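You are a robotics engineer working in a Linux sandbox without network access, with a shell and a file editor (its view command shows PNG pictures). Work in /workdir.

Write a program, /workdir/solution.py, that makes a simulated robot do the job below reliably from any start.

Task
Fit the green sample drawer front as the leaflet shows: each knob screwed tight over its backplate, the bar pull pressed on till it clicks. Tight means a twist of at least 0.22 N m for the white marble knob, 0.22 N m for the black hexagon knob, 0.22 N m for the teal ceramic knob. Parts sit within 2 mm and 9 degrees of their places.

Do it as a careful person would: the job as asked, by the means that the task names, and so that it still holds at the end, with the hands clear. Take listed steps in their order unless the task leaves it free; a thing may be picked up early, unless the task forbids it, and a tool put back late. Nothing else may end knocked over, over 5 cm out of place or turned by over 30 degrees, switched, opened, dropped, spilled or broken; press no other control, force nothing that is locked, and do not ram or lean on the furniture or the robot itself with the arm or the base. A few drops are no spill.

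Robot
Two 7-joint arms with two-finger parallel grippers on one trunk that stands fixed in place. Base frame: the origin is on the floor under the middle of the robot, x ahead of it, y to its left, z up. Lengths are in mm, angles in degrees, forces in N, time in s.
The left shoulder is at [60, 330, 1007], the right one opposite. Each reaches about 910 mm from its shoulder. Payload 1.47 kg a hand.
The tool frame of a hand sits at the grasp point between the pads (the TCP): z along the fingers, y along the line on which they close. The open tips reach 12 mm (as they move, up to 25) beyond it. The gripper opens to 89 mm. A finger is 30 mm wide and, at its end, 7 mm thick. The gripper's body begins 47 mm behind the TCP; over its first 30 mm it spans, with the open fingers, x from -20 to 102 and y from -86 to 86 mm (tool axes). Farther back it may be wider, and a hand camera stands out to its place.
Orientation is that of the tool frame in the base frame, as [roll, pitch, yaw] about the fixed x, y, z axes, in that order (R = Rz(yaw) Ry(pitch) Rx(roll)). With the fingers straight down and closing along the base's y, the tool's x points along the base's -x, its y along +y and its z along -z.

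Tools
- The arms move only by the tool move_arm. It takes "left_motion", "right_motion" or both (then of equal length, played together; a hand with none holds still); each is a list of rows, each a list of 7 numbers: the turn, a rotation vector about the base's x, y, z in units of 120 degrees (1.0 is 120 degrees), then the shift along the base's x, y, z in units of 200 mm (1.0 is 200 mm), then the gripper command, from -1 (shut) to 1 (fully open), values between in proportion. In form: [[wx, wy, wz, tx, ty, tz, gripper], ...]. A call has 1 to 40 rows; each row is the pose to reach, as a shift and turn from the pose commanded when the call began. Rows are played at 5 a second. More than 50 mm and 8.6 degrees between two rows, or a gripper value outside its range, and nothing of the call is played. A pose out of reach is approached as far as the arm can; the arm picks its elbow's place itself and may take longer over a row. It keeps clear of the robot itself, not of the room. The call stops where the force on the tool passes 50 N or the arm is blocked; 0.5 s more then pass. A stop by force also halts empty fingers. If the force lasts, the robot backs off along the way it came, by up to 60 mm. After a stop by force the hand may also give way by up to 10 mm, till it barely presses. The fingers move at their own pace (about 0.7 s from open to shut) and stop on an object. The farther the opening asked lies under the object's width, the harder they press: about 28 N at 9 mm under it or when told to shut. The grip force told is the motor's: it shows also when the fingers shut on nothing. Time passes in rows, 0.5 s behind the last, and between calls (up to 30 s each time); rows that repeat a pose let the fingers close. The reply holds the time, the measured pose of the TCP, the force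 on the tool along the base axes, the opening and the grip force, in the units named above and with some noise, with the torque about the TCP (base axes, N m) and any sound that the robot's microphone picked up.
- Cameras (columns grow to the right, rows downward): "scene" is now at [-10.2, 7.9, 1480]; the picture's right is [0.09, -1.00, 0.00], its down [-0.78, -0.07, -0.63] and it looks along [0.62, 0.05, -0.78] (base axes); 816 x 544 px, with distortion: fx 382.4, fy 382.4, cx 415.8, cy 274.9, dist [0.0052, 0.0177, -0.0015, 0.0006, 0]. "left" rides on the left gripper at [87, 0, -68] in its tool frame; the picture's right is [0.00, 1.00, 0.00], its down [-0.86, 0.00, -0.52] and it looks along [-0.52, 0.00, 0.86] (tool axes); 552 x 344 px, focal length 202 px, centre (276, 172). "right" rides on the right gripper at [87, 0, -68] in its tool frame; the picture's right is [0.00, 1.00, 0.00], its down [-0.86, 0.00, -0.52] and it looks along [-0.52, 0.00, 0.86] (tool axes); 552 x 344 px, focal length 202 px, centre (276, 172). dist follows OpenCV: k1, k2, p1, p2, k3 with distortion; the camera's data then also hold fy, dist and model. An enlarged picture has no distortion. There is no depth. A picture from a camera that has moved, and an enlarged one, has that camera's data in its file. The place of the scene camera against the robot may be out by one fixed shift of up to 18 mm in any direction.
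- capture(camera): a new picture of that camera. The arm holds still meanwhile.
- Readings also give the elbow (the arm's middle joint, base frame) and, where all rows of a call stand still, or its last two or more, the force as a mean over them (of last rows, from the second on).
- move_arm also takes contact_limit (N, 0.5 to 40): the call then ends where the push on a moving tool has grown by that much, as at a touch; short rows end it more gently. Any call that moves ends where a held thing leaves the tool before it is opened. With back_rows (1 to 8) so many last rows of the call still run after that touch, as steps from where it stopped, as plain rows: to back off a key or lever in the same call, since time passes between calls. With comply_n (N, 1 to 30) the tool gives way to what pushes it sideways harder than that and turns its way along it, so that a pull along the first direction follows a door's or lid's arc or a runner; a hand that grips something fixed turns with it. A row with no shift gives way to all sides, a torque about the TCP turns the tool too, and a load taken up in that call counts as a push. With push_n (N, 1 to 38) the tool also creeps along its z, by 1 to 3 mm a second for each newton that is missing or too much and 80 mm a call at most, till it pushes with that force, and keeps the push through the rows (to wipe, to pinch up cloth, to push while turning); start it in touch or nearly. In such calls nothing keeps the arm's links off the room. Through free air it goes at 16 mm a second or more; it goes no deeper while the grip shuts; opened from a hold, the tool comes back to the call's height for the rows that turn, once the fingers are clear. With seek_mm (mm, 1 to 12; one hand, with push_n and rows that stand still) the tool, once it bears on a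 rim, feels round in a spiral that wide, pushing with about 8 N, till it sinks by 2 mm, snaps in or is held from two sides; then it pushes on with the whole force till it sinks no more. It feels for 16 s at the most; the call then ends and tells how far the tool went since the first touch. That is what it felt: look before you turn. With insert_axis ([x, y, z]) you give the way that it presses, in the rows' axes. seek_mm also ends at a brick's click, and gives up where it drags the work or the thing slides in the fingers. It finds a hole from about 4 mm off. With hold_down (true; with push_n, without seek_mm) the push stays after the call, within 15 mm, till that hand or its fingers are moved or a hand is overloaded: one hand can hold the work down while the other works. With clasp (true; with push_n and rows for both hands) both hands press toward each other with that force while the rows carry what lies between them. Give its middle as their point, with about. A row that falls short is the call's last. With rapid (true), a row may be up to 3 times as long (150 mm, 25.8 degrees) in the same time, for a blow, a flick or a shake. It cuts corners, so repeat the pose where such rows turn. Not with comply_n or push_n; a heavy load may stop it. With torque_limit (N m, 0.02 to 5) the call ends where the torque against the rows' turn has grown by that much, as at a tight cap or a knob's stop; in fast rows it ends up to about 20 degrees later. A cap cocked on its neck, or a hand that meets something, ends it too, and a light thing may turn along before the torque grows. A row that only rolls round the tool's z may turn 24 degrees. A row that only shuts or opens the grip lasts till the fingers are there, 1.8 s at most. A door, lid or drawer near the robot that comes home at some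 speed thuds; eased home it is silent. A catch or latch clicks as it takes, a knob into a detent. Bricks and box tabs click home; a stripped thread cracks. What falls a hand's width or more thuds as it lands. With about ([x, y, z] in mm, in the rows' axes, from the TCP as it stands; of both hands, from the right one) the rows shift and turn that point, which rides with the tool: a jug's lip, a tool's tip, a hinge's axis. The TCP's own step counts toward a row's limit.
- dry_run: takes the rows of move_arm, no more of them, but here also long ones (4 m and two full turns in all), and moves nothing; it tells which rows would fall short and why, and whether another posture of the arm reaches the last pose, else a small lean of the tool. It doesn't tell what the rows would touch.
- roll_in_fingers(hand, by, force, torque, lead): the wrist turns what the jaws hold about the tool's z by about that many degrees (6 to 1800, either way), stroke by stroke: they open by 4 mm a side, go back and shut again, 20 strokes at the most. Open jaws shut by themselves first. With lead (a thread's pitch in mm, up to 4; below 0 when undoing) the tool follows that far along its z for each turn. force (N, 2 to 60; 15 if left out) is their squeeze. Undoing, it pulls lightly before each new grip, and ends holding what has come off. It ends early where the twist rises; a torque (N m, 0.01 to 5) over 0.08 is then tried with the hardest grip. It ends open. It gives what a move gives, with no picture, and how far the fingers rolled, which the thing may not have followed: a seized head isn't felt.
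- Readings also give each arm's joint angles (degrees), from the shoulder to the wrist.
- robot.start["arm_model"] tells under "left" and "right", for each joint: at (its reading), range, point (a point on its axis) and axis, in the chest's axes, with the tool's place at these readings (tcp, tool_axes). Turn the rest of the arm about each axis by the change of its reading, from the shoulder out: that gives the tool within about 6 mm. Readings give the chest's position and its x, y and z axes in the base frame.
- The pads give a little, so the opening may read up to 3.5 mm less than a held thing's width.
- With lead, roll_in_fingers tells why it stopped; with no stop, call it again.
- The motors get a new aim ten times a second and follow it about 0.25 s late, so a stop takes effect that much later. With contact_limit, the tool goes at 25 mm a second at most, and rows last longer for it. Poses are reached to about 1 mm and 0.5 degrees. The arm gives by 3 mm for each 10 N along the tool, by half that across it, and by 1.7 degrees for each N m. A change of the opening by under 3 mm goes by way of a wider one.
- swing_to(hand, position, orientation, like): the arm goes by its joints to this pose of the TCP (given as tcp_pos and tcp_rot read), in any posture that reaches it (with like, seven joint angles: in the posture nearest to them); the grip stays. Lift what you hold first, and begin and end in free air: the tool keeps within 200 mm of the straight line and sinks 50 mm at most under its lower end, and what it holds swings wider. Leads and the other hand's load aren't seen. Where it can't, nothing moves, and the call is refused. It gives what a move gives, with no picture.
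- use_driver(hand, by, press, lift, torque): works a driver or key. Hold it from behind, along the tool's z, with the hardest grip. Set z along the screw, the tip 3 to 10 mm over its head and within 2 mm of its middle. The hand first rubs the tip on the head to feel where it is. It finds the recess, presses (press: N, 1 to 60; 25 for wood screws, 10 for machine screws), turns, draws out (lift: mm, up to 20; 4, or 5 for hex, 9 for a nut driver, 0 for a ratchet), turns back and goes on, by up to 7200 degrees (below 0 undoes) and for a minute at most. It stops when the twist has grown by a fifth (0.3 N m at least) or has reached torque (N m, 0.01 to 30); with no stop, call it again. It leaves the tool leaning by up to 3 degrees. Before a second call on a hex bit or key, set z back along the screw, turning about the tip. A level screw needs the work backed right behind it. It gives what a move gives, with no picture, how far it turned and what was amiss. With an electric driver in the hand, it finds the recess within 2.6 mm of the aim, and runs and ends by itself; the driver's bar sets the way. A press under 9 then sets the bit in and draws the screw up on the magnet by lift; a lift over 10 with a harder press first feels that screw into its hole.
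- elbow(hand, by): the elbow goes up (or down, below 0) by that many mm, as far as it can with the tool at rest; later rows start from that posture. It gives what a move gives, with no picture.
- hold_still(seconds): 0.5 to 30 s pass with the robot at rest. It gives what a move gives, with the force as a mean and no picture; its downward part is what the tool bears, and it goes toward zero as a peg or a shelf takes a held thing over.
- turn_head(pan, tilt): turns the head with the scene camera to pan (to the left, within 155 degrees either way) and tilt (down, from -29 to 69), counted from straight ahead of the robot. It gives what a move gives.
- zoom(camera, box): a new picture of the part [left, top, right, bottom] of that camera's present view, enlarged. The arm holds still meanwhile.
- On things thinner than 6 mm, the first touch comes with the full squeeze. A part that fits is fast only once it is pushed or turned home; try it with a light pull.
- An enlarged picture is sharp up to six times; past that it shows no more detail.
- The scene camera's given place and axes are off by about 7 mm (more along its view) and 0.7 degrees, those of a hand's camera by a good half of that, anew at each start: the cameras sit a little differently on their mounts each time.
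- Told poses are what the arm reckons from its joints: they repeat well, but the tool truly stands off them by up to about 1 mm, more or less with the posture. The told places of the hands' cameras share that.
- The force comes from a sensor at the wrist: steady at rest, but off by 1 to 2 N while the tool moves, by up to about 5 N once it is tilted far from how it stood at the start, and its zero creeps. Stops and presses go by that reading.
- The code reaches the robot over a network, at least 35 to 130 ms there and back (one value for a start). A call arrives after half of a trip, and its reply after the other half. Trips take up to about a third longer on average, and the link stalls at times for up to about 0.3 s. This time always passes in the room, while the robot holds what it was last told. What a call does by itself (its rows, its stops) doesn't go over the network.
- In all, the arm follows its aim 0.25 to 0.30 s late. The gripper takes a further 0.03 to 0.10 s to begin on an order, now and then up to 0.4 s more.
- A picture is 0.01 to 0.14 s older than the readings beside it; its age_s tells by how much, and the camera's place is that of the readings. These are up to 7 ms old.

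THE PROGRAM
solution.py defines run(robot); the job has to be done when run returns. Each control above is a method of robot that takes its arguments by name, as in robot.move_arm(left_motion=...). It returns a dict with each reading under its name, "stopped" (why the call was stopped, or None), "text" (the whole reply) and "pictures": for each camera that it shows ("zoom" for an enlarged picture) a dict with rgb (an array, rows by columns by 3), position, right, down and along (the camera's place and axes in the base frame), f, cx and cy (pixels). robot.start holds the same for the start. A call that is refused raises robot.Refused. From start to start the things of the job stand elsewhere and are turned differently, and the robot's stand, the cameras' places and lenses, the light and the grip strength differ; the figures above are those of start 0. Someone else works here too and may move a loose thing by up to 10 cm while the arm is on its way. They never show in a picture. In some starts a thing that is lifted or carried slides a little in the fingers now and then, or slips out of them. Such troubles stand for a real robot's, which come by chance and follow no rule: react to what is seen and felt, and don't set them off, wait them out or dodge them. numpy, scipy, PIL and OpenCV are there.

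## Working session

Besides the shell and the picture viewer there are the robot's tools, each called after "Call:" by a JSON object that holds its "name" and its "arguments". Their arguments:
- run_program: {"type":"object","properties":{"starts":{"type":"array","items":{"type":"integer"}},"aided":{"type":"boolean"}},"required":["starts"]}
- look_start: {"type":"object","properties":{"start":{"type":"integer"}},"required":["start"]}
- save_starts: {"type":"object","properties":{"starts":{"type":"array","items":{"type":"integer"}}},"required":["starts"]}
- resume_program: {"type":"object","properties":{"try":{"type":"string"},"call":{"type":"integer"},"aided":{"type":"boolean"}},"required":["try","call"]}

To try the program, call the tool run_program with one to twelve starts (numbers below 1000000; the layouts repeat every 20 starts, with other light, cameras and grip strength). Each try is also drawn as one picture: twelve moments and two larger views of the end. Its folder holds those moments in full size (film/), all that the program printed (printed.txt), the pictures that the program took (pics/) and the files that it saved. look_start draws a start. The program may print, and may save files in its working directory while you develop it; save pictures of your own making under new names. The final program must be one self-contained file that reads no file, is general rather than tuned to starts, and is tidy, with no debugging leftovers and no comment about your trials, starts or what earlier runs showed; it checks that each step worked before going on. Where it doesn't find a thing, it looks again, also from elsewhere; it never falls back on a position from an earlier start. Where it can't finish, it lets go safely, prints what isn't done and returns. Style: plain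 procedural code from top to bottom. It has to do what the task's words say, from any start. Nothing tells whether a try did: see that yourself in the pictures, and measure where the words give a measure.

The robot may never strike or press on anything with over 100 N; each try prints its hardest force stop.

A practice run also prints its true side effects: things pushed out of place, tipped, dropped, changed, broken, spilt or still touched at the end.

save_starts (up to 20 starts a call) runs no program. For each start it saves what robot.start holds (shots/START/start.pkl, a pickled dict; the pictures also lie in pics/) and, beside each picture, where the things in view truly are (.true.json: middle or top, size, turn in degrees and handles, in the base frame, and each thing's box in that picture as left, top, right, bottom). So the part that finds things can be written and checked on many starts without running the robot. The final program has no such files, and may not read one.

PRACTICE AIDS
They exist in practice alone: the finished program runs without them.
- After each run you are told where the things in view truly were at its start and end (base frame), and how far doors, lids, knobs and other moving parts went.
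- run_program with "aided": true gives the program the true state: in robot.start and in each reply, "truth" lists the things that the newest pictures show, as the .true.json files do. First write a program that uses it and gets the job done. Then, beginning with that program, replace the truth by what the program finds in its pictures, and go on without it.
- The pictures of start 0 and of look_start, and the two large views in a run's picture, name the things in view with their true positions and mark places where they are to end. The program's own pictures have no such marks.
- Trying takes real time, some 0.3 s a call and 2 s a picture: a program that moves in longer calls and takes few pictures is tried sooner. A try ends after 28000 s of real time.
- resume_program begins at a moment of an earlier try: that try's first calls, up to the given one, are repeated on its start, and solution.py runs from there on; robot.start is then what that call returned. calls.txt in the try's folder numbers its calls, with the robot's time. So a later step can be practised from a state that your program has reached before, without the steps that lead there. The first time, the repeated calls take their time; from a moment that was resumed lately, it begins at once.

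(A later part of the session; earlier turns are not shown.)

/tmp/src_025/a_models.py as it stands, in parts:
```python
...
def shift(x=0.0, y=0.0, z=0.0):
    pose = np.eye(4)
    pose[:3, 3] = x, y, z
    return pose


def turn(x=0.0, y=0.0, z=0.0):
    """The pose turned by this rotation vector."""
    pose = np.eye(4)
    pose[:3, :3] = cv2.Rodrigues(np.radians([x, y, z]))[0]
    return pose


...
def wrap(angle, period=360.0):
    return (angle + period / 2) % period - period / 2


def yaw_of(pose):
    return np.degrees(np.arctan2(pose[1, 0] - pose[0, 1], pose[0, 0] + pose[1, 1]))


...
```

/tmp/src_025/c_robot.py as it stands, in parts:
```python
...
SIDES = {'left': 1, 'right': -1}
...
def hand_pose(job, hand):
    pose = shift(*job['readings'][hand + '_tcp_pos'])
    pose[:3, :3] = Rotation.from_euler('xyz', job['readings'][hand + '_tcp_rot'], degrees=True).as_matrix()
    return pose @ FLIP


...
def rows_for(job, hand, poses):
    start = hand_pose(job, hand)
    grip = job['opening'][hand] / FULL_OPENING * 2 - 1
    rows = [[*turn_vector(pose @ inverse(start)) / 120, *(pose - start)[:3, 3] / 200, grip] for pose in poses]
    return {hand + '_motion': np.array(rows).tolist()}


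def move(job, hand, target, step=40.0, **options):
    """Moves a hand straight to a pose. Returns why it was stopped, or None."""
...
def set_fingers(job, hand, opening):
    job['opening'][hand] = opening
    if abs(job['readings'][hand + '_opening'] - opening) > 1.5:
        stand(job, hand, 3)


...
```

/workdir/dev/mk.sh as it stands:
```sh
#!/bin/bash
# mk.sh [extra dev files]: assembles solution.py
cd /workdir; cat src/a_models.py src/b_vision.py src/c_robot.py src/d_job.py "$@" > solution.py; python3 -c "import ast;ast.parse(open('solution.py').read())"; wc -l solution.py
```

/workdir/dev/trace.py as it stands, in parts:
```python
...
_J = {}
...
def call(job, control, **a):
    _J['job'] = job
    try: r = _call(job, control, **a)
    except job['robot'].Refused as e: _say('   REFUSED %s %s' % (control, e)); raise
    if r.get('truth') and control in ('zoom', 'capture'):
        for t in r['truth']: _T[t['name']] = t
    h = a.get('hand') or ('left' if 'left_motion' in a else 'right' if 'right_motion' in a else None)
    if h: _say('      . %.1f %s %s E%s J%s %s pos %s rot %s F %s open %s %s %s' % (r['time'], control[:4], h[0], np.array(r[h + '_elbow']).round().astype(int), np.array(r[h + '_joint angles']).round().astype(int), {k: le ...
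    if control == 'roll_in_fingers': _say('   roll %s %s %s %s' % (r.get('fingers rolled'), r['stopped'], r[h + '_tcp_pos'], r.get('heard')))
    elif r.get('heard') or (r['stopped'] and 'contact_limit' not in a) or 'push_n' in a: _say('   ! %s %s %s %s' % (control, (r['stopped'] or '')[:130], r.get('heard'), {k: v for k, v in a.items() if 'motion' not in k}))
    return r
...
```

Call:
{"name": "resume_program", "arguments": {"try": "026_start1056", "call": 224, "aided": true}}

```text
start 1056: the program ran to its end; ended at 893 s after 265 calls; force stops 0; side effects: hardware black is still touched; picture: runs/028_start1056/film.png
truly, at the start (base frame, mm): round brass backplate middle [610.0, 203.0, 757.0], turned -90.0 degrees; stepped nickel backplate middle [610.0, 347.0, 757.0], turned -90.0 degrees; copper octagon backplate middle [610.0, 275.0, 757.0], turned -90.0 degrees; white marble knob middle [560.0, -331.0, 755.0], turned 103.0 degrees; black hexagon knob middle [732.0, -389.0, 756.0], turned -159.0 degrees; teal ceramic knob middle [683.0, -314.0, 756.0], turned 25.0 degrees; brass bar pull middle [477.0, -339.0, 756.0], turned -56.0 degrees; sample drawer front middle [565.0, -50.0, 761.0], turned -90.0 degrees
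truly, at the end (base frame, mm): round brass backplate middle [599.0, 66.0, 766.0], turned -89.0 degrees; stepped nickel backplate middle [599.0, -49.0, 766.0], turned -90.0 degrees; copper octagon backplate middle [599.0, -164.0, 766.0], turned -90.0 degrees; white marble knob middle [599.0, 66.0, 784.0], turned 79.0 degrees; black hexagon knob middle [599.0, -49.0, 790.0], turned -125.0 degrees; teal ceramic knob middle [683.0, -314.0, 756.0], turned 25.0 degrees; brass bar pull middle [477.0, -339.0, 756.0], turned -56.0 degrees; sample drawer front middle [566.0, -49.0, 761.0], turned -90.0 degrees; leaflet middle [942.0, 63.0, 873.0], turned -98.0 degrees
{'name': 'black hexagon knob', 'centre': [599.0, -49.0, 786.0], 'size': [37.0, 32.0, 32.0], 'yaw': -124.0, 'tilt': 0, 'foot_top_z': [770.0, 802.0]}
hand [599.3 -48.9 808.2] -124.39999999999999 44.5
stroke 0 knob -124.0 [770.0, 802.0] hand -123.8 open 31.9
stroke 1 knob 176.0 [771.0, 803.0] hand -124.0 open 31.9
stroke 2 knob 116.0 [772.0, 804.0] hand -124.3 open 31.9
stroke 3 knob 56.0 [773.0, 805.0] hand -124.0 open 31.9
stroke 4 knob -4.0 [773.0, 806.0] hand -123.8 open 31.9
stroke 5 knob -64.0 [774.0, 806.0] hand -123.9 open 31.9
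  hand -126.5 knob -66.0 M 0.000 
  hand -141.8 knob -82.0 M 0.020 
  hand -156.8 knob -97.0 M -0.040 
  hand -171.6 knob -112.0 M -0.030 
stroke 6 knob -124.0 [774.0, 806.0] hand 175.2 open 31.9
  hand 175.2 knob -124.0 M -0.020 
  hand 175.2 knob -124.0 M 0.000 
  hand 175.2 knob -124.0 M 0.010 
  hand 175.2 knob -124.0 M 0.020 
stroke 7 knob -124.0 [774.0, 806.0] hand 175.2 open 31.9
  hand 175.2 knob -125.0 M -0.040 
  hand 175.2 knob -125.0 M -0.030 
  hand 175.2 knob -125.0 M -0.020 
  hand 175.2 knob -125.0 M -0.020 
stroke 8 knob -125.0 [774.0, 806.0] hand 175.2 open 31.9
  hand 175.2 knob -125.0 M -0.030 
  hand 175.3 knob -125.0 M -0.010 
  hand 175.3 knob -125.0 M -0.020 
  hand 175.3 knob -125.0 M -0.010 
stroke 9 knob -125.0 [774.0, 806.0] hand 175.3 open 31.9
  hand 175.3 knob -125.0 M -0.010 
  hand 175.3 knob -125.0 M -0.010 
  hand 175.3 knob -125.0 M -0.020 
  hand 175.3 knob -125.0 M -0.020
```

```bash
cd /workdir && head -32 runs/028_start1056/detail.txt | sed -E 's/E\[.*\] J\[[^]]*\]//' | cut -c1-220; sed -n 218,232p runs/028_start1056/calls.txt | tr '\n' ';'; echo; grep -n -A14 "insert True" runs/027_start1056/detail.txt | sed -E 's/E\[.*\] J\[[^]]*\]//' | cut -c1-200 | sed -n 64,82p
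```

```text
      . 623.9 move r  {'right_motion': 1} pos [599.4, -48.8, 808.4] rot [180.0, 0.0, -123.8] F [0.2, 0.4, 0.2] open 46.4  
      . 625.4 move r  {'right_motion': 3} pos [599.4, -48.8, 808.4] rot [180.0, 0.0, -123.8] F [1.4, 0.9, 0.2] open 31.9  
      . 629.4 move r  {'right_motion': 17, 'torque_limit': 0.15} pos [598.9, -49.0, 808.6] rot [179.9, -0.1, -23.7] F [-0.4, 0.1, 0.1] open 31.9  
      . 633.6 move r  {'right_motion': 17, 'torque_limit': 0.15} pos [599.2, -49.4, 808.6] rot [179.9, 0.5, 76.0] F [-3.4, -2.0, 1.5] open 31.9  
      . 637.7 move r  {'right_motion': 17, 'torque_limit': 0.15} pos [599.6, -49.2, 808.5] rot [-179.7, -0.3, 176.3] F [-4.6, -3.0, 3.8] open 31.9  
      . 639.7 move r  {'right_motion': 3} pos [599.6, -49.2, 808.5] rot [-179.7, -0.3, 176.3] F [0.2, 0.5, 0.3] open 46.0  
      . 643.9 move r  {'right_motion': 17} pos [599.7, -47.8, 807.8] rot [-179.8, 0.2, 76.1] F [0.3, 0.3, 0.3] open 46.0  
      . 647.9 move r  {'right_motion': 17} pos [600.2, -49.7, 807.7] rot [179.8, 0.2, -24.0] F [0.4, 0.2, 0.2] open 46.0  
      . 652.0 move r  {'right_motion': 17} pos [598.8, -48.2, 808.8] rot [179.7, -0.1, -124.0] F [0.4, 0.2, 0.3] open 46.0  
      . 653.7 move r  {'right_motion': 3} pos [599.3, -48.6, 809.0] rot [179.8, 0.0, -124.0] F [2.6, -0.4, 0.1] open 31.9  
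      . 657.8 move r  {'right_motion': 17, 'torque_limit': 0.15} pos [598.4, -49.0, 809.2] rot [180.0, -0.1, -23.9] F [-0.1, -1.0, 3.0] open 31.9  
      . 661.9 move r  {'right_motion': 17, 'torque_limit': 0.15} pos [598.9, -49.5, 809.6] rot [179.9, 0.4, 75.8] F [-3.5, -3.7, 4.5] open 31.9  
      . 666.1 move r  {'right_motion': 17, 'torque_limit': 0.15} pos [599.5, -48.9, 809.4] rot [-179.5, -0.3, 176.2] F [-4.5, -4.3, 6.1] open 31.9  
      . 668.1 move r  {'right_motion': 3} pos [599.5, -49.0, 809.4] rot [-179.5, -0.2, 176.3] F [0.3, 0.3, 0.2] open 46.0  
      . 672.4 move r  {'right_motion': 17} pos [600.5, -47.0, 807.7] rot [179.8, -0.1, 76.0] F [0.4, 0.2, 0.3] open 46.0  
      . 676.4 move r  {'right_motion': 17} pos [599.7, -49.5, 808.2] rot [180.0, 0.5, -23.6] F [0.3, 0.5, 0.5] open 46.0  
      . 680.5 move r  {'right_motion': 17} pos [598.7, -48.3, 807.9] rot [179.9, -0.2, -124.4] F [0.2, 0.5, 0.3] open 46.0  
      . 682.2 move r  {'right_motion': 3} pos [599.2, -48.5, 808.0] rot [180.0, -0.2, -124.3] F [2.3, -1.1, 0.5] open 31.9  
      . 686.3 move r  {'right_motion': 17, 'torque_limit': 0.15} pos [598.6, -48.6, 808.2] rot [179.8, -0.3, -24.3] F [-1.5, -2.0, 3.3] open 31.9  
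      . 690.4 move r  {'right_motion': 17, 'torque_limit': 0.15} pos [598.6, -49.4, 808.3] rot [179.8, 0.2, 76.0] F [-0.7, -2.4, 3.6] open 31.9  
      . 694.4 move r  {'right_motion': 17, 'torque_limit': 0.15} pos [599.0, -49.0, 808.4] rot [-179.6, 0.2, 175.7] F [-4.0, -5.0, 5.2] open 31.9  
      . 696.5 move r  {'right_motion': 3} pos [599.0, -49.1, 808.4] rot [-179.6, 0.3, 175.7] F [0.1, 0.3, 0.5] open 46.0  
      . 700.6 move r  {'right_motion': 17} pos [600.7, -47.0, 807.0] rot [179.8, 0.3, 73.8] F [0.0, 0.4, 0.3] open 46.0  
      . 704.7 move r  {'right_motion': 17} pos [598.1, -49.3, 807.8] rot [179.8, -0.3, -28.3] F [0.5, 0.5, 0.2] open 46.0  
      . 708.6 move r  {'right_motion': 16} pos [599.8, -48.8, 807.7] rot [179.8, -0.2, -124.1] F [0.4, 0.6, 0.5] open 46.0  
      . 710.1 move r  {'right_motion': 3} pos [599.4, -48.5, 807.8] rot [179.8, -0.2, -124.0] F [0.0, 0.4, 0.6] open 31.9  
      . 714.1 move r  {'right_motion': 17, 'torque_limit': 0.15} pos [598.9, -48.8, 808.0] rot [179.9, 0.1, -23.8] F [-2.2, 0.7, 0.6] open 31.9  
      . 718.2 move r  {'right_motion': 17, 'torque_limit': 0.15} pos [599.1, -49.1, 808.1] rot [180.0, 0.6, 75.8] F [-3.8, -1.5, 2.7] open 31.9  
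      . 722.3 move r  {'right_motion': 17, 'torque_limit': 0.15} pos [599.3, -49.1, 808.2] rot [-179.5, -0.4, 176.0] F [-4.8, -2.4, 3.3] open 31.9  
      . 724.4 move r  {'right_motion': 3} pos [599.3, -49.2, 808.2] rot [-179.5, -0.3, 176.0] F [0.3, 0.3, 0.4] open 46.0  
      . 728.4 move r  {'right_motion': 17} pos [600.4, -47.8, 806.9] rot [-179.8, 0.2, 75.9] F [0.2, 0.4, 0.3] open 46.0  
      . 732.5 move r  {'right_motion': 17} pos [598.6, -48.9, 807.6] rot [179.8, 0.0, -23.8] F [0.5, 0.2, 0.4] open 46.0  
218 503.8 s move_arm;219 503.9 s capture;220 504.8 s move_arm;221 567.4 s roll_in_fingers;222 568.2 s move_arm;223 621.3 s roll_in_fingers;224 622.1 s move_arm;225 622.3 s capture;226 622.4 s capture;227 623.9 s move_arm;228 625.4 s move_arm;229 629.4 s move_arm;230 633.6 s move_arm;231 637.7 s move_arm;232 637.8 s capture;
--
217:[ 466  0.4] insert True foot 11.2 open 31.9
218-      . 468.4 move r  {'right_motion': 10, 'torque_limit': 0.15} pos [598.4, -50.9, 812.2] rot [179.9, -0.6, -63.7] F [-4.2, -1.0, 4.7] open 31.9  
219-      . 470.3 move r  {'right_motion': 3} pos [598.4, -50.9, 812.3] rot [-180.0, -0.6, -63.8] F [0.2, 0.5, 0.2] open 44.1  
220-   follow [-0.4  0.4  0.1] -0.04 err [0.2 0.6] 0.08
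221-      . 471.3 move r  {'right_motion': 1, 'contact_limit': 8} pos [600.0, -51.0, 810.3] rot [179.8, 0.1, -63.8] F [-0.1, 0.9, 0.2] open 44.1  
222-      . 534.6 roll r  {'by': 840, 'lead': 1.0, 'torque': 0.32} pos [598.1, -50.6, 809.3] rot [179.7, 0.0, -4.1] F [0.2, 0.2, 0.1] open 47.9  
223-   roll 840.0 None [598.1, -50.6, 809.3] None
224-      . 536.0 move r  {'right_motion': 1, 'contact_limit': 8} pos [599.0, -49.6, 810.0] rot [-179.8, 0.1, -4.1] F [0.1, 0.2, 0.0] open 44.1  
225-      . 589.3 roll r  {'by': 840, 'lead': 1.0, 'torque': 0.32} pos [597.8, -50.2, 809.4] rot [-179.8, 1.0, -124.4] F [0.4, 0.3, 0.3] open 48.3  
226-   roll 840.0 None [597.8, -50.2, 809.4] None
227-      . 590.2 move r  {'right_motion': 1, 'contact_limit': 8} pos [599.3, -50.0, 808.3] rot [180.0, 0.0, -124.4] F [0.3, 0.2, 0.3] open 44.5  
228-      . 636.3 roll r  {'by': 840, 'lead': 1.0, 'torque': 0.32} pos [598.8, -50.4, 807.1] rot [180.0, 0.7, 30.4] F [0.2, 0.3, 0.1] open 47.9 the twist at the wrist rose to the torque asked for 
229-   roll 441.0 the twist at the wrist rose to the torque asked for [598.8, -50.4, 807.1] None
230-      . 637.6 move r  {'right_motion': 3} pos [598.8, -50.4, 807.1] rot [180.0, 0.7, 30.4] F [0.2, 0.2, 0.2] open 50.5  
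231-      . 639.1 move r  {'right_motion': 4} pos [598.7, -51.0, 862.3] rot [-179.9, 0.7, 30.4] F [0.1, 0.3, 0.2] open 50.5  
--
255:[ 664  0.3] insert True foot 11.6 open 34.6
256-      . 666.4 move r  {'right_motion': 10, 'torque_limit': 0.15} pos [598.2, -165.0, 812.6] rot [-179.8, -0.3, -48.5] F [-1.4, -0.5, 4.1] open 34.6  
```

```bash
cd /workdir && cat > dev/x6.py <<'E'

def _hex(job):
    r = call(job, 'capture', camera='right')
    t = [t for t in r['truth'] if 'hexagon' in t['name']][0]
    return t
def run(robot):
    job = dict(robot=robot, readings=dict(robot.start), opening=dict.fromkeys(SIDES, 40.0), held={})
    _J['job'] = job
    h = 'right'
    t = _hex(job); print(t); print('hand', hand_pose(job, h)[:3, 3], yaw_of(hand_pose(job, h)), job['readings'][h + '_opening'])
    p0 = hand_pose(job, h)
    for stroke in range(10):
        t = _hex(job)
        yaw = 56 + wrap(t['yaw'] - 56, 60)
        set_fingers(job, h, 46)
        for _ in range(2): move(job, h, shift(*p0[:3, 3]) @ shift(z=-stroke / 6) @ turn(z=yaw))
        set_fingers(job, h, 0)
        print('stroke', stroke, 'knob', t['yaw'], t['foot_top_z'], 'hand', round(yaw_of(hand_pose(job, h)), 1), 'open', job['readings'][h + '_opening'])
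        if stroke < 6:
            move(job, h, hand_pose(job, h) @ turn(z=-60), torque_limit=0.15)
            continue
        for k in range(40):
            r = call(job, 'move_arm', **rows_for(job, h, [hand_pose(job, h) @ turn(z=-3)] * 3))
            t = _hex(job)
            m = r[h + '_moment'][2]
            if abs(m) > 0.04 or k % 5 == 0: print('  hand %.1f knob %s M %.3f %s' % (yaw_of(hand_pose(job, h)), t['yaw'], m, r.get('heard') or ''))
            if abs(m) > 1.5 or r.get('heard'): print(' ' * 100); return
        if abs(m) > 0.1: return
E
dev/mk.sh dev/trace.py dev/x6.py
```

```text
1719 solution.py
```

Call:
{"name": "resume_program", "arguments": {"try": "026_start1056", "call": 224, "aided": true}}

```text
start 1056: the program ran to its end; ended at 747 s after 122 calls; force stops 0; side effects: hardware black is still touched; picture: runs/029_start1056/film.png
truly, at the start (base frame, mm): round brass backplate middle [610.0, 203.0, 757.0], turned -90.0 degrees; stepped nickel backplate middle [610.0, 347.0, 757.0], turned -90.0 degrees; copper octagon backplate middle [610.0, 275.0, 757.0], turned -90.0 degrees; white marble knob middle [560.0, -331.0, 755.0], turned 103.0 degrees; black hexagon knob middle [732.0, -389.0, 756.0], turned -159.0 degrees; teal ceramic knob middle [683.0, -314.0, 756.0], turned 25.0 degrees; brass bar pull middle [477.0, -339.0, 756.0], turned -56.0 degrees; sample drawer front middle [565.0, -50.0, 761.0], turned -90.0 degrees
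truly, at the end (base frame, mm): round brass backplate middle [599.0, 65.0, 766.0], turned -89.0 degrees; stepped nickel backplate middle [598.0, -49.0, 766.0], turned -90.0 degrees; copper octagon backplate middle [598.0, -164.0, 766.0], turned -90.0 degrees; white marble knob middle [599.0, 65.0, 784.0], turned 79.0 degrees; black hexagon knob middle [598.0, -50.0, 785.0], turned 122.0 degrees; teal ceramic knob middle [683.0, -314.0, 756.0], turned 25.0 degrees; brass bar pull middle [477.0, -339.0, 756.0], turned -56.0 degrees; sample drawer front middle [565.0, -50.0, 761.0], turned -90.0 degrees; leaflet middle [942.0, 63.0, 873.0], turned -98.0 degrees
{'name': 'black hexagon knob', 'centre': [599.0, -49.0, 786.0], 'size': [37.0, 32.0, 32.0], 'yaw': -124.0, 'tilt': 0, 'foot_top_z': [770.0, 802.0]}
hand [599.3 -48.9 808.2] -124.39999999999999 44.5
stroke 0 knob -124.0 [770.0, 802.0] hand 56.2 open 31.9
stroke 1 knob 176.0 [770.0, 802.0] hand 55.9 open 31.9
stroke 2 knob 116.0 [770.0, 802.0] hand 55.8 open 31.9
stroke 3 knob 56.0 [770.0, 802.0] hand 56.2 open 31.9
stroke 4 knob -4.0 [770.0, 802.0] hand 55.9 open 31.9
stroke 5 knob -64.0 [769.0, 801.0] hand 56.2 open 31.9
stroke 6 knob -124.0 [769.0, 801.0] hand 55.9 open 31.9
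  hand 53.0 knob -127.0 M 0.030 
  hand 38.0 knob -142.0 M 0.020 
  hand 22.8 knob -157.0 M 0.030 
  hand 8.0 knob -172.0 M -0.010 
  hand -7.3 knob 173.0 M -0.050 
  hand -18.9 knob 161.0 M 0.080 
  hand -22.0 knob 158.0 M 0.010 
  hand -24.9 knob 155.0 M 0.070 
  hand -28.0 knob 152.0 M 0.140 
  hand -30.8 knob 149.0 M 0.150 
  hand -33.7 knob 146.0 M 0.100 
  hand -36.8 knob 143.0 M 0.190 
  hand -39.4 knob 141.0 M 0.340 
  hand -42.4 knob 138.0 M 0.330 
  hand -45.5 knob 135.0 M 0.350 
  hand -48.3 knob 133.0 M 0.470 
  hand -51.1 knob 130.0 M 0.620 
  hand -54.1 knob 127.0 M 0.660 
  hand -57.0 knob 125.0 M 0.620 
  hand -59.8 knob 123.0 M 0.750 
  hand -62.5 knob 122.0 M 0.810
```

```bash
cd /workdir && grep -n roll runs/025_start44/calls.txt | tr '\n' ';'; echo; grep "   roll" runs/025_start44/printed.txt | cut -c1-100; cat > dev/x6.py <<'E'

def _hex(job, h):
    r = call(job, 'capture', camera=h)
    return min((t for t in r['truth'] if 'knob' in t['name']), key=lambda t: np.linalg.norm(t['centre'] - hand_pose(job, h)[:3, 3]))
def _m(job, h, n=6):
    return np.mean([call(job, 'hold_still', seconds=0.5)[h + '_moment'][2] for _ in range(n)])
def run(robot):
    job = dict(robot=robot, readings=dict(robot.start), opening=dict.fromkeys(SIDES, 48.0), held={})
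    _J['job'] = job
    h = min(SIDES, key=lambda h: hand_pose(job, h)[2, 3])
    t = _hex(job, h); print(t); print('hand', hand_pose(job, h)[:3, 3], yaw_of(hand_pose(job, h)), job['readings'][h + '_opening'])
    p0 = hand_pose(job, h)
    yaw = 30 + wrap(t['yaw'] - 30, 60)
    for _ in range(3): move(job, h, shift(*p0[:3, 3]) @ turn(z=yaw))
    zero = _m(job, h, 10)
    print('zero', zero, [call(job, 'hold_still', seconds=2)[h + '_moment'][2] for _ in range(6)])
    set_fingers(job, h, 0)
    for k in range(40):
        t = _hex(job, h)
        m = _m(job, h) - zero
        print('  hand %.1f knob %s M %.3f open %s' % (yaw_of(hand_pose(job, h)), t['yaw'], m, job['readings'][h + '_opening']))
        r = call(job, 'move_arm', **rows_for(job, h, [hand_pose(job, h) @ turn(z=-1.5 if k < 8 else -3)] * 3))
        if r.get('heard') or k > 24: print(r.get('heard')); return
E
dev/mk.sh dev/trace.py dev/x6.py
```

```text
215:215 366.7 s roll_in_fingers;217:217 429.6 s roll_in_fingers;219:219 477.1 s roll_in_fingers;270:270 598.9 s roll_in_fingers;272:272 661.3 s roll_in_fingers;274:274 699.3 s roll_in_fingers;306:306 802.4 s roll_in_fingers;308:308 856.2 s roll_in_fingers;310:310 903.5 s roll_in_fingers;
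   roll 840.0 None [647.4, 214.7, 808.3] None
   roll 840.0 None [647.1, 215.0, 808.2] None
   roll 436.0 the twist at the wrist rose to the torque asked for [646.7, 214.8, 808.0] None
   roll 840.0 None [646.8, 100.2, 807.6] None
   roll 840.0 None [647.6, 100.0, 807.5] None
   roll 389.0 the twist at the wrist rose to the torque asked for [647.0, 99.4, 806.8] None
   roll 840.0 None [646.8, -15.7, 807.9] None
   roll 840.0 None [647.1, -16.1, 807.8] None
   roll 441.0 the twist at the wrist rose to the torque asked for [647.2, -15.8, 806.5] None
1714 solution.py
```

Call:
{"name": "resume_program", "arguments": {"try": "025_start44", "call": 274, "aided": true}}

```text
start 44: the program ran to its end; ended at 932 s after 230 calls; force stops 0; side effects: hardware black is still touched; picture: runs/030_start44/film.png
truly, at the start (base frame, mm): round brass backplate middle [660.0, 353.0, 757.0], turned -90.0 degrees; stepped nickel backplate middle [664.0, 495.0, 757.0], turned -91.0 degrees; copper octagon backplate middle [661.0, 430.0, 757.0], turned -91.0 degrees; white marble knob middle [718.0, -241.0, 755.0], turned -156.0 degrees; black hexagon knob middle [588.0, -397.0, 756.0], turned -62.0 degrees; teal ceramic knob middle [574.0, -192.0, 756.0], turned -123.0 degrees; brass bar pull middle [483.0, -101.0, 756.0], turned -77.0 degrees
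truly, at the end (base frame, mm): round brass backplate middle [649.0, 214.0, 766.0], turned -89.0 degrees; stepped nickel backplate middle [648.0, 99.0, 766.0], turned -90.0 degrees; copper octagon backplate middle [648.0, -16.0, 766.0], turned -90.0 degrees; white marble knob middle [649.0, 214.0, 784.0], turned 1.0 degrees; black hexagon knob middle [648.0, 99.0, 785.0], turned -46.0 degrees; teal ceramic knob middle [574.0, -192.0, 756.0], turned -123.0 degrees; brass bar pull middle [483.0, -101.0, 756.0], turned -77.0 degrees; sample drawer front middle [615.0, 99.0, 761.0], turned -90.0 degrees; leaflet middle [920.0, 114.0, 873.0], turned -95.0 degrees
{'name': 'black hexagon knob', 'centre': [647.0, 100.0, 785.0], 'size': [37.0, 32.0, 32.0], 'yaw': -24.0, 'tilt': 0, 'foot_top_z': [769.0, 801.0]}
hand [646.9  99.5 806.6] -144.1 48.5
zero -0.009999999999999998 [-0.01, -0.01, -0.02, -0.01, -0.02, -0.02]
  hand 35.9 knob -24.0 M -0.075 open 32.0
  hand 34.5 knob -25.0 M 0.070 open 32.0
  hand 33.1 knob -26.0 M 0.115 open 32.0
  hand 31.6 knob -27.0 M 0.173 open 32.0
  hand 30.0 knob -29.0 M 0.113 open 32.0
  hand 28.8 knob -30.0 M 0.197 open 32.0
  hand 27.2 knob -32.0 M 0.272 open 32.0
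  hand 25.8 knob -33.0 M 0.258 open 32.0
  hand 24.2 knob -34.0 M 0.218 open 32.5
  hand 21.4 knob -37.0 M 0.432 open 32.5
  hand 18.4 knob -39.0 M 0.498 open 32.5
  hand 15.5 knob -40.0 M 0.423 open 33.2
  hand 12.3 knob -41.0 M 0.263 open 33.7
  hand 9.3 knob -42.0 M 0.350 open 34.0
  hand 6.3 knob -43.0 M 0.297 open 34.9
  hand 3.5 knob -44.0 M 0.312 open 35.2
  hand 0.3 knob -44.0 M 0.103 open 35.5
  hand -2.8 knob -45.0 M 0.275 open 36.0
  hand -5.8 knob -45.0 M 0.262 open 36.4
  hand -8.9 knob -46.0 M 0.235 open 36.4
  hand -11.7 knob -46.0 M 0.277 open 36.7
  hand -15.0 knob -46.0 M 0.088 open 36.7
  hand -18.0 knob -46.0 M 0.013 open 36.7
  hand -21.2 knob -46.0 M 0.052 open 36.7
  hand -24.3 knob -47.0 M -0.077 open 36.4
  hand -27.3 knob -47.0 M 0.050 open 36.4
None
```

```bash
cd /workdir && cat > dev/x6.py <<'E'

def _hex(job, h):
    r = call(job, 'capture', camera=h)
    return min((t for t in r['truth'] if 'knob' in t['name']), key=lambda t: np.linalg.norm(t['centre'] - hand_pose(job, h)[:3, 3]))
def _m(job, h, n=1):
    return np.mean([call(job, 'hold_still', seconds=1)[h + '_moment'][2] for _ in range(n)])
def run(robot):
    job = dict(robot=robot, readings=dict(robot.start), opening=dict.fromkeys(SIDES, 48.0), held={})
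    _J['job'] = job
    h = min(SIDES, key=lambda h: hand_pose(job, h)[2, 3])
    t = _hex(job, h); print(t); print('hand', hand_pose(job, h)[:3, 3], yaw_of(hand_pose(job, h)), job['readings'][h + '_opening'])
    p0 = hand_pose(job, h)
    for L in (0.08, 0.12, 0.16, 0.2, 0.24, 0.28, 0.32, 0.36, 0.4, 0.45, 0.5):
        set_fingers(job, h, 44)
        t = _hex(job, h)
        yaw = 30 + wrap(t['yaw'] - 30, 60)
        for _ in range(2): move(job, h, shift(*p0[:3, 3]) @ turn(z=yaw))
        zero = _m(job, h)
        set_fingers(job, h, 0)
        m0, y0, k0 = _m(job, h) - zero, yaw_of(hand_pose(job, h)), _hex(job, h)['yaw']
        r = call(job, 'move_arm', **rows_for(job, h, [hand_pose(job, h) @ turn(z=-0.4 * k) for k in range(1, 41)]), torque_limit=L)
        print('L %.2f M0 %.2f hand %.1f -> %.1f knob %s %s -> %s M %.2f then %.2f %.2f open %s %s %s' % (L, m0, y0, yaw_of(hand_pose(job, h)), t['yaw'], k0, _hex(job, h)['yaw'], r[h + '_moment'][2] - zero, _m(job, h) - zero, _m(job, h) - zero, job['readings'][h + '_opening'], (r['stopped'] or '')[:18], r.get('heard')))
    print(r['text'])
E
sed -i "s/    elif r.get('heard') or (r\['stopped'\] and 'contact_limit' not in a) or/    elif r.get('heard') or (r['stopped'] and 'contact_limit' not in a and 'torque_limit' not in a) or/" dev/trace.py; dev/mk.sh dev/trace.py dev/x6.py
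```

```text
1714 solution.py
```

Call:
{"name": "resume_program", "arguments": {"try": "025_start44", "call": 274, "aided": true}}

```text
start 44: the program ran to its end; ended at 852 s after 134 calls; force stops 0; side effects: hardware black is still touched; picture: runs/031_start44/film.png
truly, at the start (base frame, mm): round brass backplate middle [660.0, 353.0, 757.0], turned -90.0 degrees; stepped nickel backplate middle [664.0, 495.0, 757.0], turned -91.0 degrees; copper octagon backplate middle [661.0, 430.0, 757.0], turned -91.0 degrees; white marble knob middle [718.0, -241.0, 755.0], turned -156.0 degrees; black hexagon knob middle [588.0, -397.0, 756.0], turned -62.0 degrees; teal ceramic knob middle [574.0, -192.0, 756.0], turned -123.0 degrees; brass bar pull middle [483.0, -101.0, 756.0], turned -77.0 degrees
truly, at the end (base frame, mm): round brass backplate middle [648.0, 214.0, 766.0], turned -89.0 degrees; stepped nickel backplate middle [647.0, 100.0, 766.0], turned -90.0 degrees; copper octagon backplate middle [648.0, -16.0, 766.0], turned -90.0 degrees; white marble knob middle [647.0, 215.0, 784.0], turned 1.0 degrees; black hexagon knob middle [648.0, 100.0, 785.0], turned -36.0 degrees; teal ceramic knob middle [574.0, -192.0, 756.0], turned -123.0 degrees; brass bar pull middle [483.0, -101.0, 756.0], turned -77.0 degrees; sample drawer front middle [615.0, 100.0, 761.0], turned -90.0 degrees; leaflet middle [920.0, 114.0, 873.0], turned -95.0 degrees
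{'name': 'black hexagon knob', 'centre': [647.0, 100.0, 785.0], 'size': [37.0, 32.0, 32.0], 'yaw': -24.0, 'tilt': 0, 'foot_top_z': [769.0, 801.0]}
hand [646.9  99.5 806.6] -144.1 48.5
L 0.08 M0 -0.13 hand 35.9 -> 35.7 knob -24.0 -24.0 -> -25.0 M 0.05 then 0.07 -0.07 open 32.0 stopped in row 3 ( None
L 0.12 M0 0.01 hand 35.9 -> 35.8 knob -24.0 -24.0 -> -24.0 M 0.05 then -0.13 0.02 open 32.0 stopped in row 3 ( None
L 0.16 M0 -0.08 hand 36.1 -> 35.6 knob -24.0 -24.0 -> -25.0 M -0.05 then -0.12 0.01 open 32.0 stopped in row 4 ( None
L 0.20 M0 -0.07 hand 35.7 -> 35.4 knob -24.0 -24.0 -> -25.0 M -0.08 then -0.07 -0.09 open 32.0 stopped in row 4 ( None
L 0.24 M0 0.06 hand 35.1 -> 34.8 knob -25.0 -25.0 -> -25.0 M -0.14 then -0.01 -0.05 open 32.0 stopped in row 4 ( None
L 0.28 M0 -0.04 hand 35.0 -> 34.7 knob -25.0 -25.0 -> -25.0 M -0.02 then 0.01 -0.01 open 32.0 stopped in row 4 ( None
L 0.32 M0 0.04 hand 35.3 -> 34.8 knob -25.0 -25.0 -> -25.0 M 0.00 then 0.06 -0.14 open 32.0 stopped in row 4 ( None
L 0.36 M0 0.04 hand 35.3 -> 34.8 knob -25.0 -25.0 -> -25.0 M 0.06 then 0.07 -0.01 open 32.0 stopped in row 3 ( None
L 0.40 M0 0.01 hand 35.2 -> 34.1 knob -25.0 -25.0 -> -26.0 M -0.01 then 0.06 0.05 open 32.0 stopped in row 6 ( None
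L 0.45 M0 -0.02 hand 33.8 -> 28.1 knob -26.0 -26.0 -> -31.0 M 0.05 then -0.05 0.15 open 32.0 stopped in row 18  None
L 0.50 M0 -0.07 hand 29.0 -> 22.4 knob -31.0 -31.0 -> -36.0 M 0.10 then 0.11 0.09 open 32.5 stopped in row 21  None
time: 848.7
left_tcp_pos: [646.7, 99.5, 807.1]
left_tcp_rot: [-180.0, 0.0, 22.4]
left_force: [0.0, 0.3, -0.5]
left_moment: [-0.2, 0.02, 0.09]
left_opening: 32.5
left_finger_force: 24.2
left_joint angles: [24.4, 41.2, -3.8, 85.0, 3.1, 54.0, 42.0]
left_elbow: [273.1, 237.0, 1193.0]
right_tcp_pos: [340.2, -429.8, 1120.1]
right_tcp_rot: [180.0, 0.0, -0.1]
right_force: [-0.1, -0.6, -0.2]
right_moment: [0.08, -0.02, 0.01]
right_opening: 50.3
right_finger_force: 0.1
right_joint angles: [-5.7, -34.3, -9.2, 122.1, -5.1, 91.9, -13.4]
right_elbow: [-63.0, -326.0, 1278.0]
left joints allow a turn about the tool's z of: [240.0, -150.0]
chest position: [-0.1, 0.1, 1007.0]
chest axes: [[1.0, 0.0, 0.0], [0.0, 1.0, 0.0], [0.0, 0.0, 1.0]]
head pan, tilt: [-0.1, 47.9]
stopped in row 21 (left hand): the torque grew by the amount asked; the commanded pose is now the measured one
```

```bash
cd /workdir && sed -i 's/for L in (0.08, 0.12, 0.16, 0.2, 0.24, 0.28, 0.32, 0.36, 0.4, 0.45, 0.5)/for L in (0.16, 0.22, 0.28, 0.32, 0.36, 0.4, 0.45, 0.5, 0.55, 0.6, 0.65, 0.7)/; s/    print(r\[.text.\])//' dev/x6.py && dev/mk.sh dev/trace.py dev/x6.py
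```

```text
1714 solution.py
```

Call:
{"name": "resume_program", "arguments": {"try": "026_start1056", "call": 225, "aided": true}}

```text
start 1056: the program ran to its end; ended at 843 s after 145 calls; force stops 0; side effects: hardware black is still touched; picture: runs/032_start1056/film.png
truly, at the start (base frame, mm): round brass backplate middle [610.0, 203.0, 757.0], turned -90.0 degrees; stepped nickel backplate middle [610.0, 347.0, 757.0], turned -90.0 degrees; copper octagon backplate middle [610.0, 275.0, 757.0], turned -90.0 degrees; white marble knob middle [560.0, -331.0, 755.0], turned 103.0 degrees; black hexagon knob middle [732.0, -389.0, 756.0], turned -159.0 degrees; teal ceramic knob middle [683.0, -314.0, 756.0], turned 25.0 degrees; brass bar pull middle [477.0, -339.0, 756.0], turned -56.0 degrees; sample drawer front middle [565.0, -50.0, 761.0], turned -90.0 degrees
truly, at the end (base frame, mm): round brass backplate middle [599.0, 65.0, 766.0], turned -89.0 degrees; stepped nickel backplate middle [598.0, -49.0, 766.0], turned -90.0 degrees; copper octagon backplate middle [598.0, -164.0, 766.0], turned -90.0 degrees; white marble knob middle [599.0, 65.0, 784.0], turned 79.0 degrees; black hexagon knob middle [598.0, -50.0, 785.0], turned 126.0 degrees; teal ceramic knob middle [683.0, -314.0, 756.0], turned 25.0 degrees; brass bar pull middle [477.0, -339.0, 756.0], turned -56.0 degrees; sample drawer front middle [565.0, -50.0, 761.0], turned -90.0 degrees; leaflet middle [942.0, 63.0, 873.0], turned -98.0 degrees
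{'name': 'black hexagon knob', 'centre': [599.0, -49.0, 785.0], 'size': [37.0, 32.0, 32.0], 'yaw': 135.0, 'tilt': 0, 'foot_top_z': [769.0, 801.0]}
hand [599.5 -49.2 807.2] 15.700698135245192 48.3
L 0.16 M0 0.00 hand 15.0 -> 14.9 knob 135.0 135.0 -> 135.0 M -0.14 then -0.11 0.14 open 31.9 stopped in row 3 ( None
L 0.22 M0 0.05 hand 15.0 -> 14.8 knob 135.0 135.0 -> 135.0 M 0.18 then -0.10 -0.04 open 31.9 stopped in row 3 ( None
L 0.28 M0 -0.20 hand 15.0 -> 14.8 knob 135.0 135.0 -> 135.0 M -0.15 then -0.17 0.08 open 31.9 stopped in row 4 ( None
L 0.32 M0 -0.06 hand 15.2 -> 14.9 knob 135.0 135.0 -> 135.0 M 0.13 then -0.05 -0.09 open 31.9 stopped in row 4 ( None
L 0.36 M0 -0.20 hand 15.3 -> 14.7 knob 135.0 135.0 -> 135.0 M 0.10 then 0.06 0.05 open 31.9 stopped in row 4 ( None
L 0.40 M0 0.00 hand 15.2 -> 14.6 knob 135.0 135.0 -> 135.0 M 0.06 then 0.03 -0.11 open 31.9 stopped in row 4 ( None
L 0.45 M0 0.03 hand 14.7 -> 12.2 knob 135.0 135.0 -> 133.0 M 0.20 then 0.32 0.32 open 31.9 stopped in row 10  None
L 0.50 M0 -0.02 hand 12.9 -> 7.3 knob 133.0 133.0 -> 129.0 M 0.22 then 0.45 0.33 open 31.9 stopped in row 19  None
L 0.55 M0 -0.04 hand 8.2 -> 7.3 knob 128.0 128.0 -> 128.0 M -0.09 then 0.35 0.00 open 31.9 stopped in row 6 ( None
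L 0.60 M0 0.00 hand 8.2 -> 6.8 knob 128.0 128.0 -> 128.0 M 0.22 then 0.36 0.36 open 31.9 stopped in row 8 ( None
L 0.65 M0 0.04 hand 8.0 -> 6.2 knob 128.0 128.0 -> 127.0 M 0.01 then 0.36 -0.01 open 31.9 stopped in row 10  None
L 0.70 M0 0.11 hand 7.0 -> 5.0 knob 127.0 127.0 -> 126.0 M 0.11 then 0.33 0.03 open 31.9 stopped in row 11  None
```

Call:
{"name": "resume_program", "arguments": {"try": "025_start44", "call": 219, "aided": true}}

```text
start 44: the program ran to its end; ended at 704 s after 145 calls; force stops 0; side effects: hardware marble is still touched; picture: runs/033_start44/film.png
truly, at the start (base frame, mm): round brass backplate middle [660.0, 353.0, 757.0], turned -90.0 degrees; stepped nickel backplate middle [664.0, 495.0, 757.0], turned -91.0 degrees; copper octagon backplate middle [661.0, 430.0, 757.0], turned -91.0 degrees; white marble knob middle [718.0, -241.0, 755.0], turned -156.0 degrees; black hexagon knob middle [588.0, -397.0, 756.0], turned -62.0 degrees; teal ceramic knob middle [574.0, -192.0, 756.0], turned -123.0 degrees; brass bar pull middle [483.0, -101.0, 756.0], turned -77.0 degrees
truly, at the end (base frame, mm): round brass backplate middle [647.0, 215.0, 766.0], turned -89.0 degrees; stepped nickel backplate middle [647.0, 100.0, 766.0], turned -90.0 degrees; copper octagon backplate middle [648.0, -15.0, 766.0], turned -90.0 degrees; white marble knob middle [647.0, 215.0, 784.0], turned -15.0 degrees; black hexagon knob middle [588.0, -397.0, 756.0], turned -62.0 degrees; teal ceramic knob middle [574.0, -192.0, 756.0], turned -123.0 degrees; brass bar pull middle [483.0, -101.0, 756.0], turned -77.0 degrees; sample drawer front middle [614.0, 100.0, 761.0], turned -90.0 degrees; leaflet middle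 [920.0, 114.0, 873.0], turned -95.0 degrees
{'name': 'white marble knob', 'centre': [647.0, 215.0, 784.0], 'size': [34.0, 34.0, 31.0], 'yaw': 1.0, 'tilt': 0, 'foot_top_z': [769.0, 800.0]}
hand [646.8 214.9 807.9] 13.298690991763248 50.8
L 0.16 M0 -0.17 hand 0.7 -> -0.0 knob 1.0 1.0 -> 0.0 M 0.01 then -0.16 0.06 open 33.7 stopped in row 6 ( None
L 0.22 M0 -0.09 hand 1.1 -> 0.8 knob 1.0 1.0 -> 0.0 M -0.02 then -0.13 0.04 open 33.7 stopped in row 3 ( None
L 0.28 M0 0.19 hand 0.9 -> -14.0 knob 1.0 1.0 -> -2.0 M 0.20 then 0.26 0.13 open 33.7  None
L 0.32 M0 -0.09 hand 56.8 -> 56.6 knob -3.0 -3.0 -> -3.0 M 0.10 then 0.08 0.20 open 33.7 stopped in row 4 ( None
L 0.36 M0 -0.07 hand 57.2 -> 41.8 knob -3.0 -3.0 -> -5.0 M 0.36 then 0.21 0.07 open 33.7  None
L 0.40 M0 0.19 hand 55.0 -> 54.1 knob -5.0 -5.0 -> -6.0 M 0.03 then 0.15 0.05 open 33.7 stopped in row 5 ( None
L 0.45 M0 0.08 hand 54.3 -> 39.0 knob -6.0 -6.0 -> -7.0 M 0.32 then 0.21 0.24 open 33.2  None
L 0.50 M0 0.16 hand 53.4 -> 37.7 knob -7.0 -7.0 -> -9.0 M 0.34 then -0.05 0.22 open 33.7  None
L 0.55 M0 0.10 hand 51.1 -> 35.6 knob -9.0 -9.0 -> -11.0 M 0.21 then -0.09 0.18 open 33.7  None
L 0.60 M0 0.17 hand 49.0 -> 33.6 knob -11.0 -11.0 -> -12.0 M 0.38 then 0.40 0.18 open 33.2  None
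L 0.65 M0 -0.15 hand 48.2 -> 32.9 knob -12.0 -12.0 -> -14.0 M 0.27 then 0.20 0.10 open 33.2  None
L 0.70 M0 -0.03 hand 45.8 -> 30.7 knob -14.0 -14.0 -> -15.0 M 0.25 then 0.03 0.18 open 33.2  None
```

Call:
{"name": "resume_program", "arguments": {"try": "025_start44", "call": 310, "aided": true}}

```text
start 44: the program ran to its end; ended at 1107 s after 145 calls; force stops 0; side effects: hardware teal is still touched; picture: runs/034_start44/film.png
truly, at the start (base frame, mm): round brass backplate middle [660.0, 353.0, 757.0], turned -90.0 degrees; stepped nickel backplate middle [664.0, 495.0, 757.0], turned -91.0 degrees; copper octagon backplate middle [661.0, 430.0, 757.0], turned -91.0 degrees; white marble knob middle [718.0, -241.0, 755.0], turned -156.0 degrees; black hexagon knob middle [588.0, -397.0, 756.0], turned -62.0 degrees; teal ceramic knob middle [574.0, -192.0, 756.0], turned -123.0 degrees; brass bar pull middle [483.0, -101.0, 756.0], turned -77.0 degrees
truly, at the end (base frame, mm): round brass backplate middle [648.0, 214.0, 766.0], turned -89.0 degrees; stepped nickel backplate middle [647.0, 100.0, 766.0], turned -90.0 degrees; copper octagon backplate middle [648.0, -16.0, 766.0], turned -90.0 degrees; white marble knob middle [648.0, 214.0, 784.0], turned 1.0 degrees; black hexagon knob middle [647.0, 99.0, 785.0], turned -24.0 degrees; teal ceramic knob middle [647.0, -16.0, 785.0], turned -167.0 degrees; brass bar pull middle [483.0, -101.0, 756.0], turned -77.0 degrees; sample drawer front middle [614.0, 99.0, 761.0], turned -90.0 degrees; leaflet middle [920.0, 114.0, 873.0], turned -95.0 degrees
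{'name': 'teal ceramic knob', 'centre': [647.0, -16.0, 785.0], 'size': [35.0, 35.0, 33.0], 'yaw': -152.0, 'tilt': 0, 'foot_top_z': [769.0, 802.0]}
hand [647.  -16.  806.5] 40.4 51.2
L 0.16 M0 0.19 hand 27.9 -> 27.8 knob -152.0 -152.0 -> -152.0 M -0.02 then 0.19 -0.22 open 34.9 stopped in row 3 ( None
L 0.22 M0 -0.22 hand 28.3 -> 28.1 knob -152.0 -152.0 -> -152.0 M -0.01 then 0.15 0.18 open 34.9 stopped in row 4 ( None
L 0.28 M0 -0.05 hand 27.7 -> 26.9 knob -152.0 -152.0 -> -152.0 M 0.07 then -0.21 -0.17 open 34.9 stopped in row 6 ( None
L 0.32 M0 0.18 hand 28.2 -> 27.9 knob -152.0 -152.0 -> -152.0 M -0.01 then 0.19 0.19 open 34.9 stopped in row 3 ( None
L 0.36 M0 -0.18 hand 28.0 -> 12.8 knob -152.0 -152.0 -> -156.0 M 0.27 then 0.38 0.11 open 34.3  None
L 0.40 M0 0.21 hand 23.2 -> 22.9 knob -157.0 -157.0 -> -157.0 M 0.06 then 0.21 -0.23 open 34.9 stopped in row 3 ( None
L 0.45 M0 -0.09 hand 23.0 -> 22.7 knob -157.0 -157.0 -> -157.0 M -0.15 then 0.09 -0.04 open 34.9 stopped in row 4 ( None
L 0.50 M0 0.06 hand 22.8 -> 21.3 knob -157.0 -157.0 -> -157.0 M 0.02 then -0.23 -0.20 open 34.9 stopped in row 7 ( None
L 0.55 M0 0.23 hand 23.2 -> 10.7 knob -157.0 -157.0 -> -160.0 M 0.05 then -0.23 0.22 open 34.3 stopped in row 34  None
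L 0.60 M0 0.09 hand 20.1 -> 5.1 knob -160.0 -160.0 -> -162.0 M 0.52 then 0.40 -0.09 open 34.9  None
L 0.65 M0 0.02 hand 18.0 -> 3.3 knob -162.0 -162.0 -> -164.0 M 0.57 then 0.35 0.23 open 34.9  None
L 0.70 M0 -0.20 hand 16.0 -> 0.8 knob -164.0 -164.0 -> -167.0 M 0.47 then 0.42 0.13 open 34.9  None
```

```bash
cd /workdir && cat > dev/x7.py <<'E'

def _hex(job, h):
    r = call(job, 'capture', camera=h)
    return min((t for t in r['truth'] if 'knob' in t['name']), key=lambda t: np.linalg.norm(t['centre'] - hand_pose(job, h)[:3, 3]))
def run(robot):
    job = dict(robot=robot, readings=dict(robot.start), opening=dict.fromkeys(SIDES, 48.0), held={})
    _J['job'] = job
    h = min(SIDES, key=lambda h: hand_pose(job, h)[2, 3])
    t = _hex(job, h); print(t); print('hand', hand_pose(job, h)[:3, 3], yaw_of(hand_pose(job, h)), job['readings'][h + '_opening'])
    p0 = hand_pose(job, h)
    y0 = wrap(t['yaw'], 60)
    for _ in range(3): move(job, h, shift(*p0[:3, 3]) @ turn(z=y0))
    set_fingers(job, h, 0)
    for L in (0.04, 0.07, 0.1, 0.14, 0.18, 0.22, 0.26, 0.3, 0.35, 0.4, 0.45, 0.5, 0.6):
        move(job, h, hand_pose(job, h) @ turn(z=y0 + _BACK - yaw_of(hand_pose(job, h))))
        k0 = _hex(job, h)['yaw']; m0 = job['readings'][h + '_moment'][2]; ya = yaw_of(hand_pose(job, h))
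        r = call(job, 'move_arm', **rows_for(job, h, [hand_pose(job, h) @ turn(z=-1.7 * k) for k in range(1, 41)]), torque_limit=L)
        print('L %.2f M0 %.2f hand %.1f -> %.1f (%.1f) knob %s -> %s M %.2f open %s %s %s' % (L, m0, ya, yaw_of(hand_pose(job, h)), yaw_of(hand_pose(job, h)) - y0, k0, _hex(job, h)['yaw'], r[h + '_moment'][2], job['readings'][h + '_opening'], (r['stopped'] or '')[:18], r.get('heard')))
_BACK = 52
E
dev/mk.sh dev/trace.py dev/x7.py
```

```text
1710 solution.py
```

Call:
{"name": "resume_program", "arguments": {"try": "026_start1056", "call": 225, "aided": true}}

```text
start 1056: the program ran to its end; ended at 800 s after 57 calls; force stops 0; side effects: hardware black is still touched; picture: runs/035_start1056/film.png
truly, at the start (base frame, mm): round brass backplate middle [610.0, 203.0, 757.0], turned -90.0 degrees; stepped nickel backplate middle [610.0, 347.0, 757.0], turned -90.0 degrees; copper octagon backplate middle [610.0, 275.0, 757.0], turned -90.0 degrees; white marble knob middle [560.0, -331.0, 755.0], turned 103.0 degrees; black hexagon knob middle [732.0, -389.0, 756.0], turned -159.0 degrees; teal ceramic knob middle [683.0, -314.0, 756.0], turned 25.0 degrees; brass bar pull middle [477.0, -339.0, 756.0], turned -56.0 degrees; sample drawer front middle [565.0, -50.0, 761.0], turned -90.0 degrees
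truly, at the end (base frame, mm): round brass backplate middle [599.0, 65.0, 766.0], turned -89.0 degrees; stepped nickel backplate middle [599.0, -49.0, 766.0], turned -90.0 degrees; copper octagon backplate middle [599.0, -164.0, 766.0], turned -90.0 degrees; white marble knob middle [599.0, 66.0, 784.0], turned 79.0 degrees; black hexagon knob middle [599.0, -49.0, 785.0], turned 133.0 degrees; teal ceramic knob middle [683.0, -314.0, 756.0], turned 25.0 degrees; brass bar pull middle [477.0, -339.0, 756.0], turned -56.0 degrees; sample drawer front middle [566.0, -49.0, 761.0], turned -90.0 degrees; leaflet middle [942.0, 63.0, 873.0], turned -98.0 degrees
{'name': 'black hexagon knob', 'centre': [599.0, -49.0, 785.0], 'size': [37.0, 32.0, 32.0], 'yaw': 135.0, 'tilt': 0, 'foot_top_z': [769.0, 801.0]}
hand [599.5 -49.2 807.2] 15.700698135245192 48.3
L 0.04 M0 -0.03 hand 67.1 -> 49.8 (34.8) knob -173.0 -> 170.0 M 0.00 open 31.9 stopped in row 12  None
L 0.07 M0 0.00 hand 67.2 -> 46.0 (31.0) knob -173.0 -> 166.0 M -0.07 open 31.9 stopped in row 13  None
L 0.10 M0 -0.01 hand 67.1 -> 39.6 (24.6) knob -173.0 -> 160.0 M -0.11 open 31.9 stopped in row 17  None
L 0.14 M0 0.00 hand 67.1 -> 33.5 (18.5) knob -173.0 -> 154.0 M -0.14 open 31.9 stopped in row 21  None
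L 0.18 M0 0.02 hand 67.5 -> 29.5 (14.5) knob -173.0 -> 149.0 M -0.11 open 31.9 stopped in row 23  None
L 0.22 M0 -0.05 hand 67.2 -> 27.6 (12.6) knob -173.0 -> 148.0 M -0.07 open 31.9 stopped in row 24  None
L 0.26 M0 -0.01 hand 67.1 -> 25.6 (10.6) knob -173.0 -> 146.0 M -0.19 open 31.9 stopped in row 26  None
L 0.30 M0 -0.02 hand 67.3 -> 23.4 (8.4) knob -173.0 -> 143.0 M -0.22 open 31.9 stopped in row 27  None
L 0.35 M0 -0.03 hand 67.4 -> 21.1 (6.1) knob -173.0 -> 141.0 M -0.31 open 31.9 stopped in row 29  None
L 0.40 M0 0.00 hand 67.5 -> 19.5 (4.5) knob -172.0 -> 140.0 M -0.04 open 31.9 stopped in row 29  None
L 0.45 M0 -0.04 hand 67.3 -> 17.4 (2.4) knob -173.0 -> 138.0 M -0.13 open 31.9 stopped in row 31  None
L 0.50 M0 -0.02 hand 67.5 -> 15.0 (-0.0) knob -172.0 -> 136.0 M 0.07 open 31.9 stopped in row 32  None
L 0.60 M0 -0.02 hand 67.3 -> 12.2 (-2.8) knob -173.0 -> 133.0 M 0.15 open 31.9 stopped in row 34  None
```

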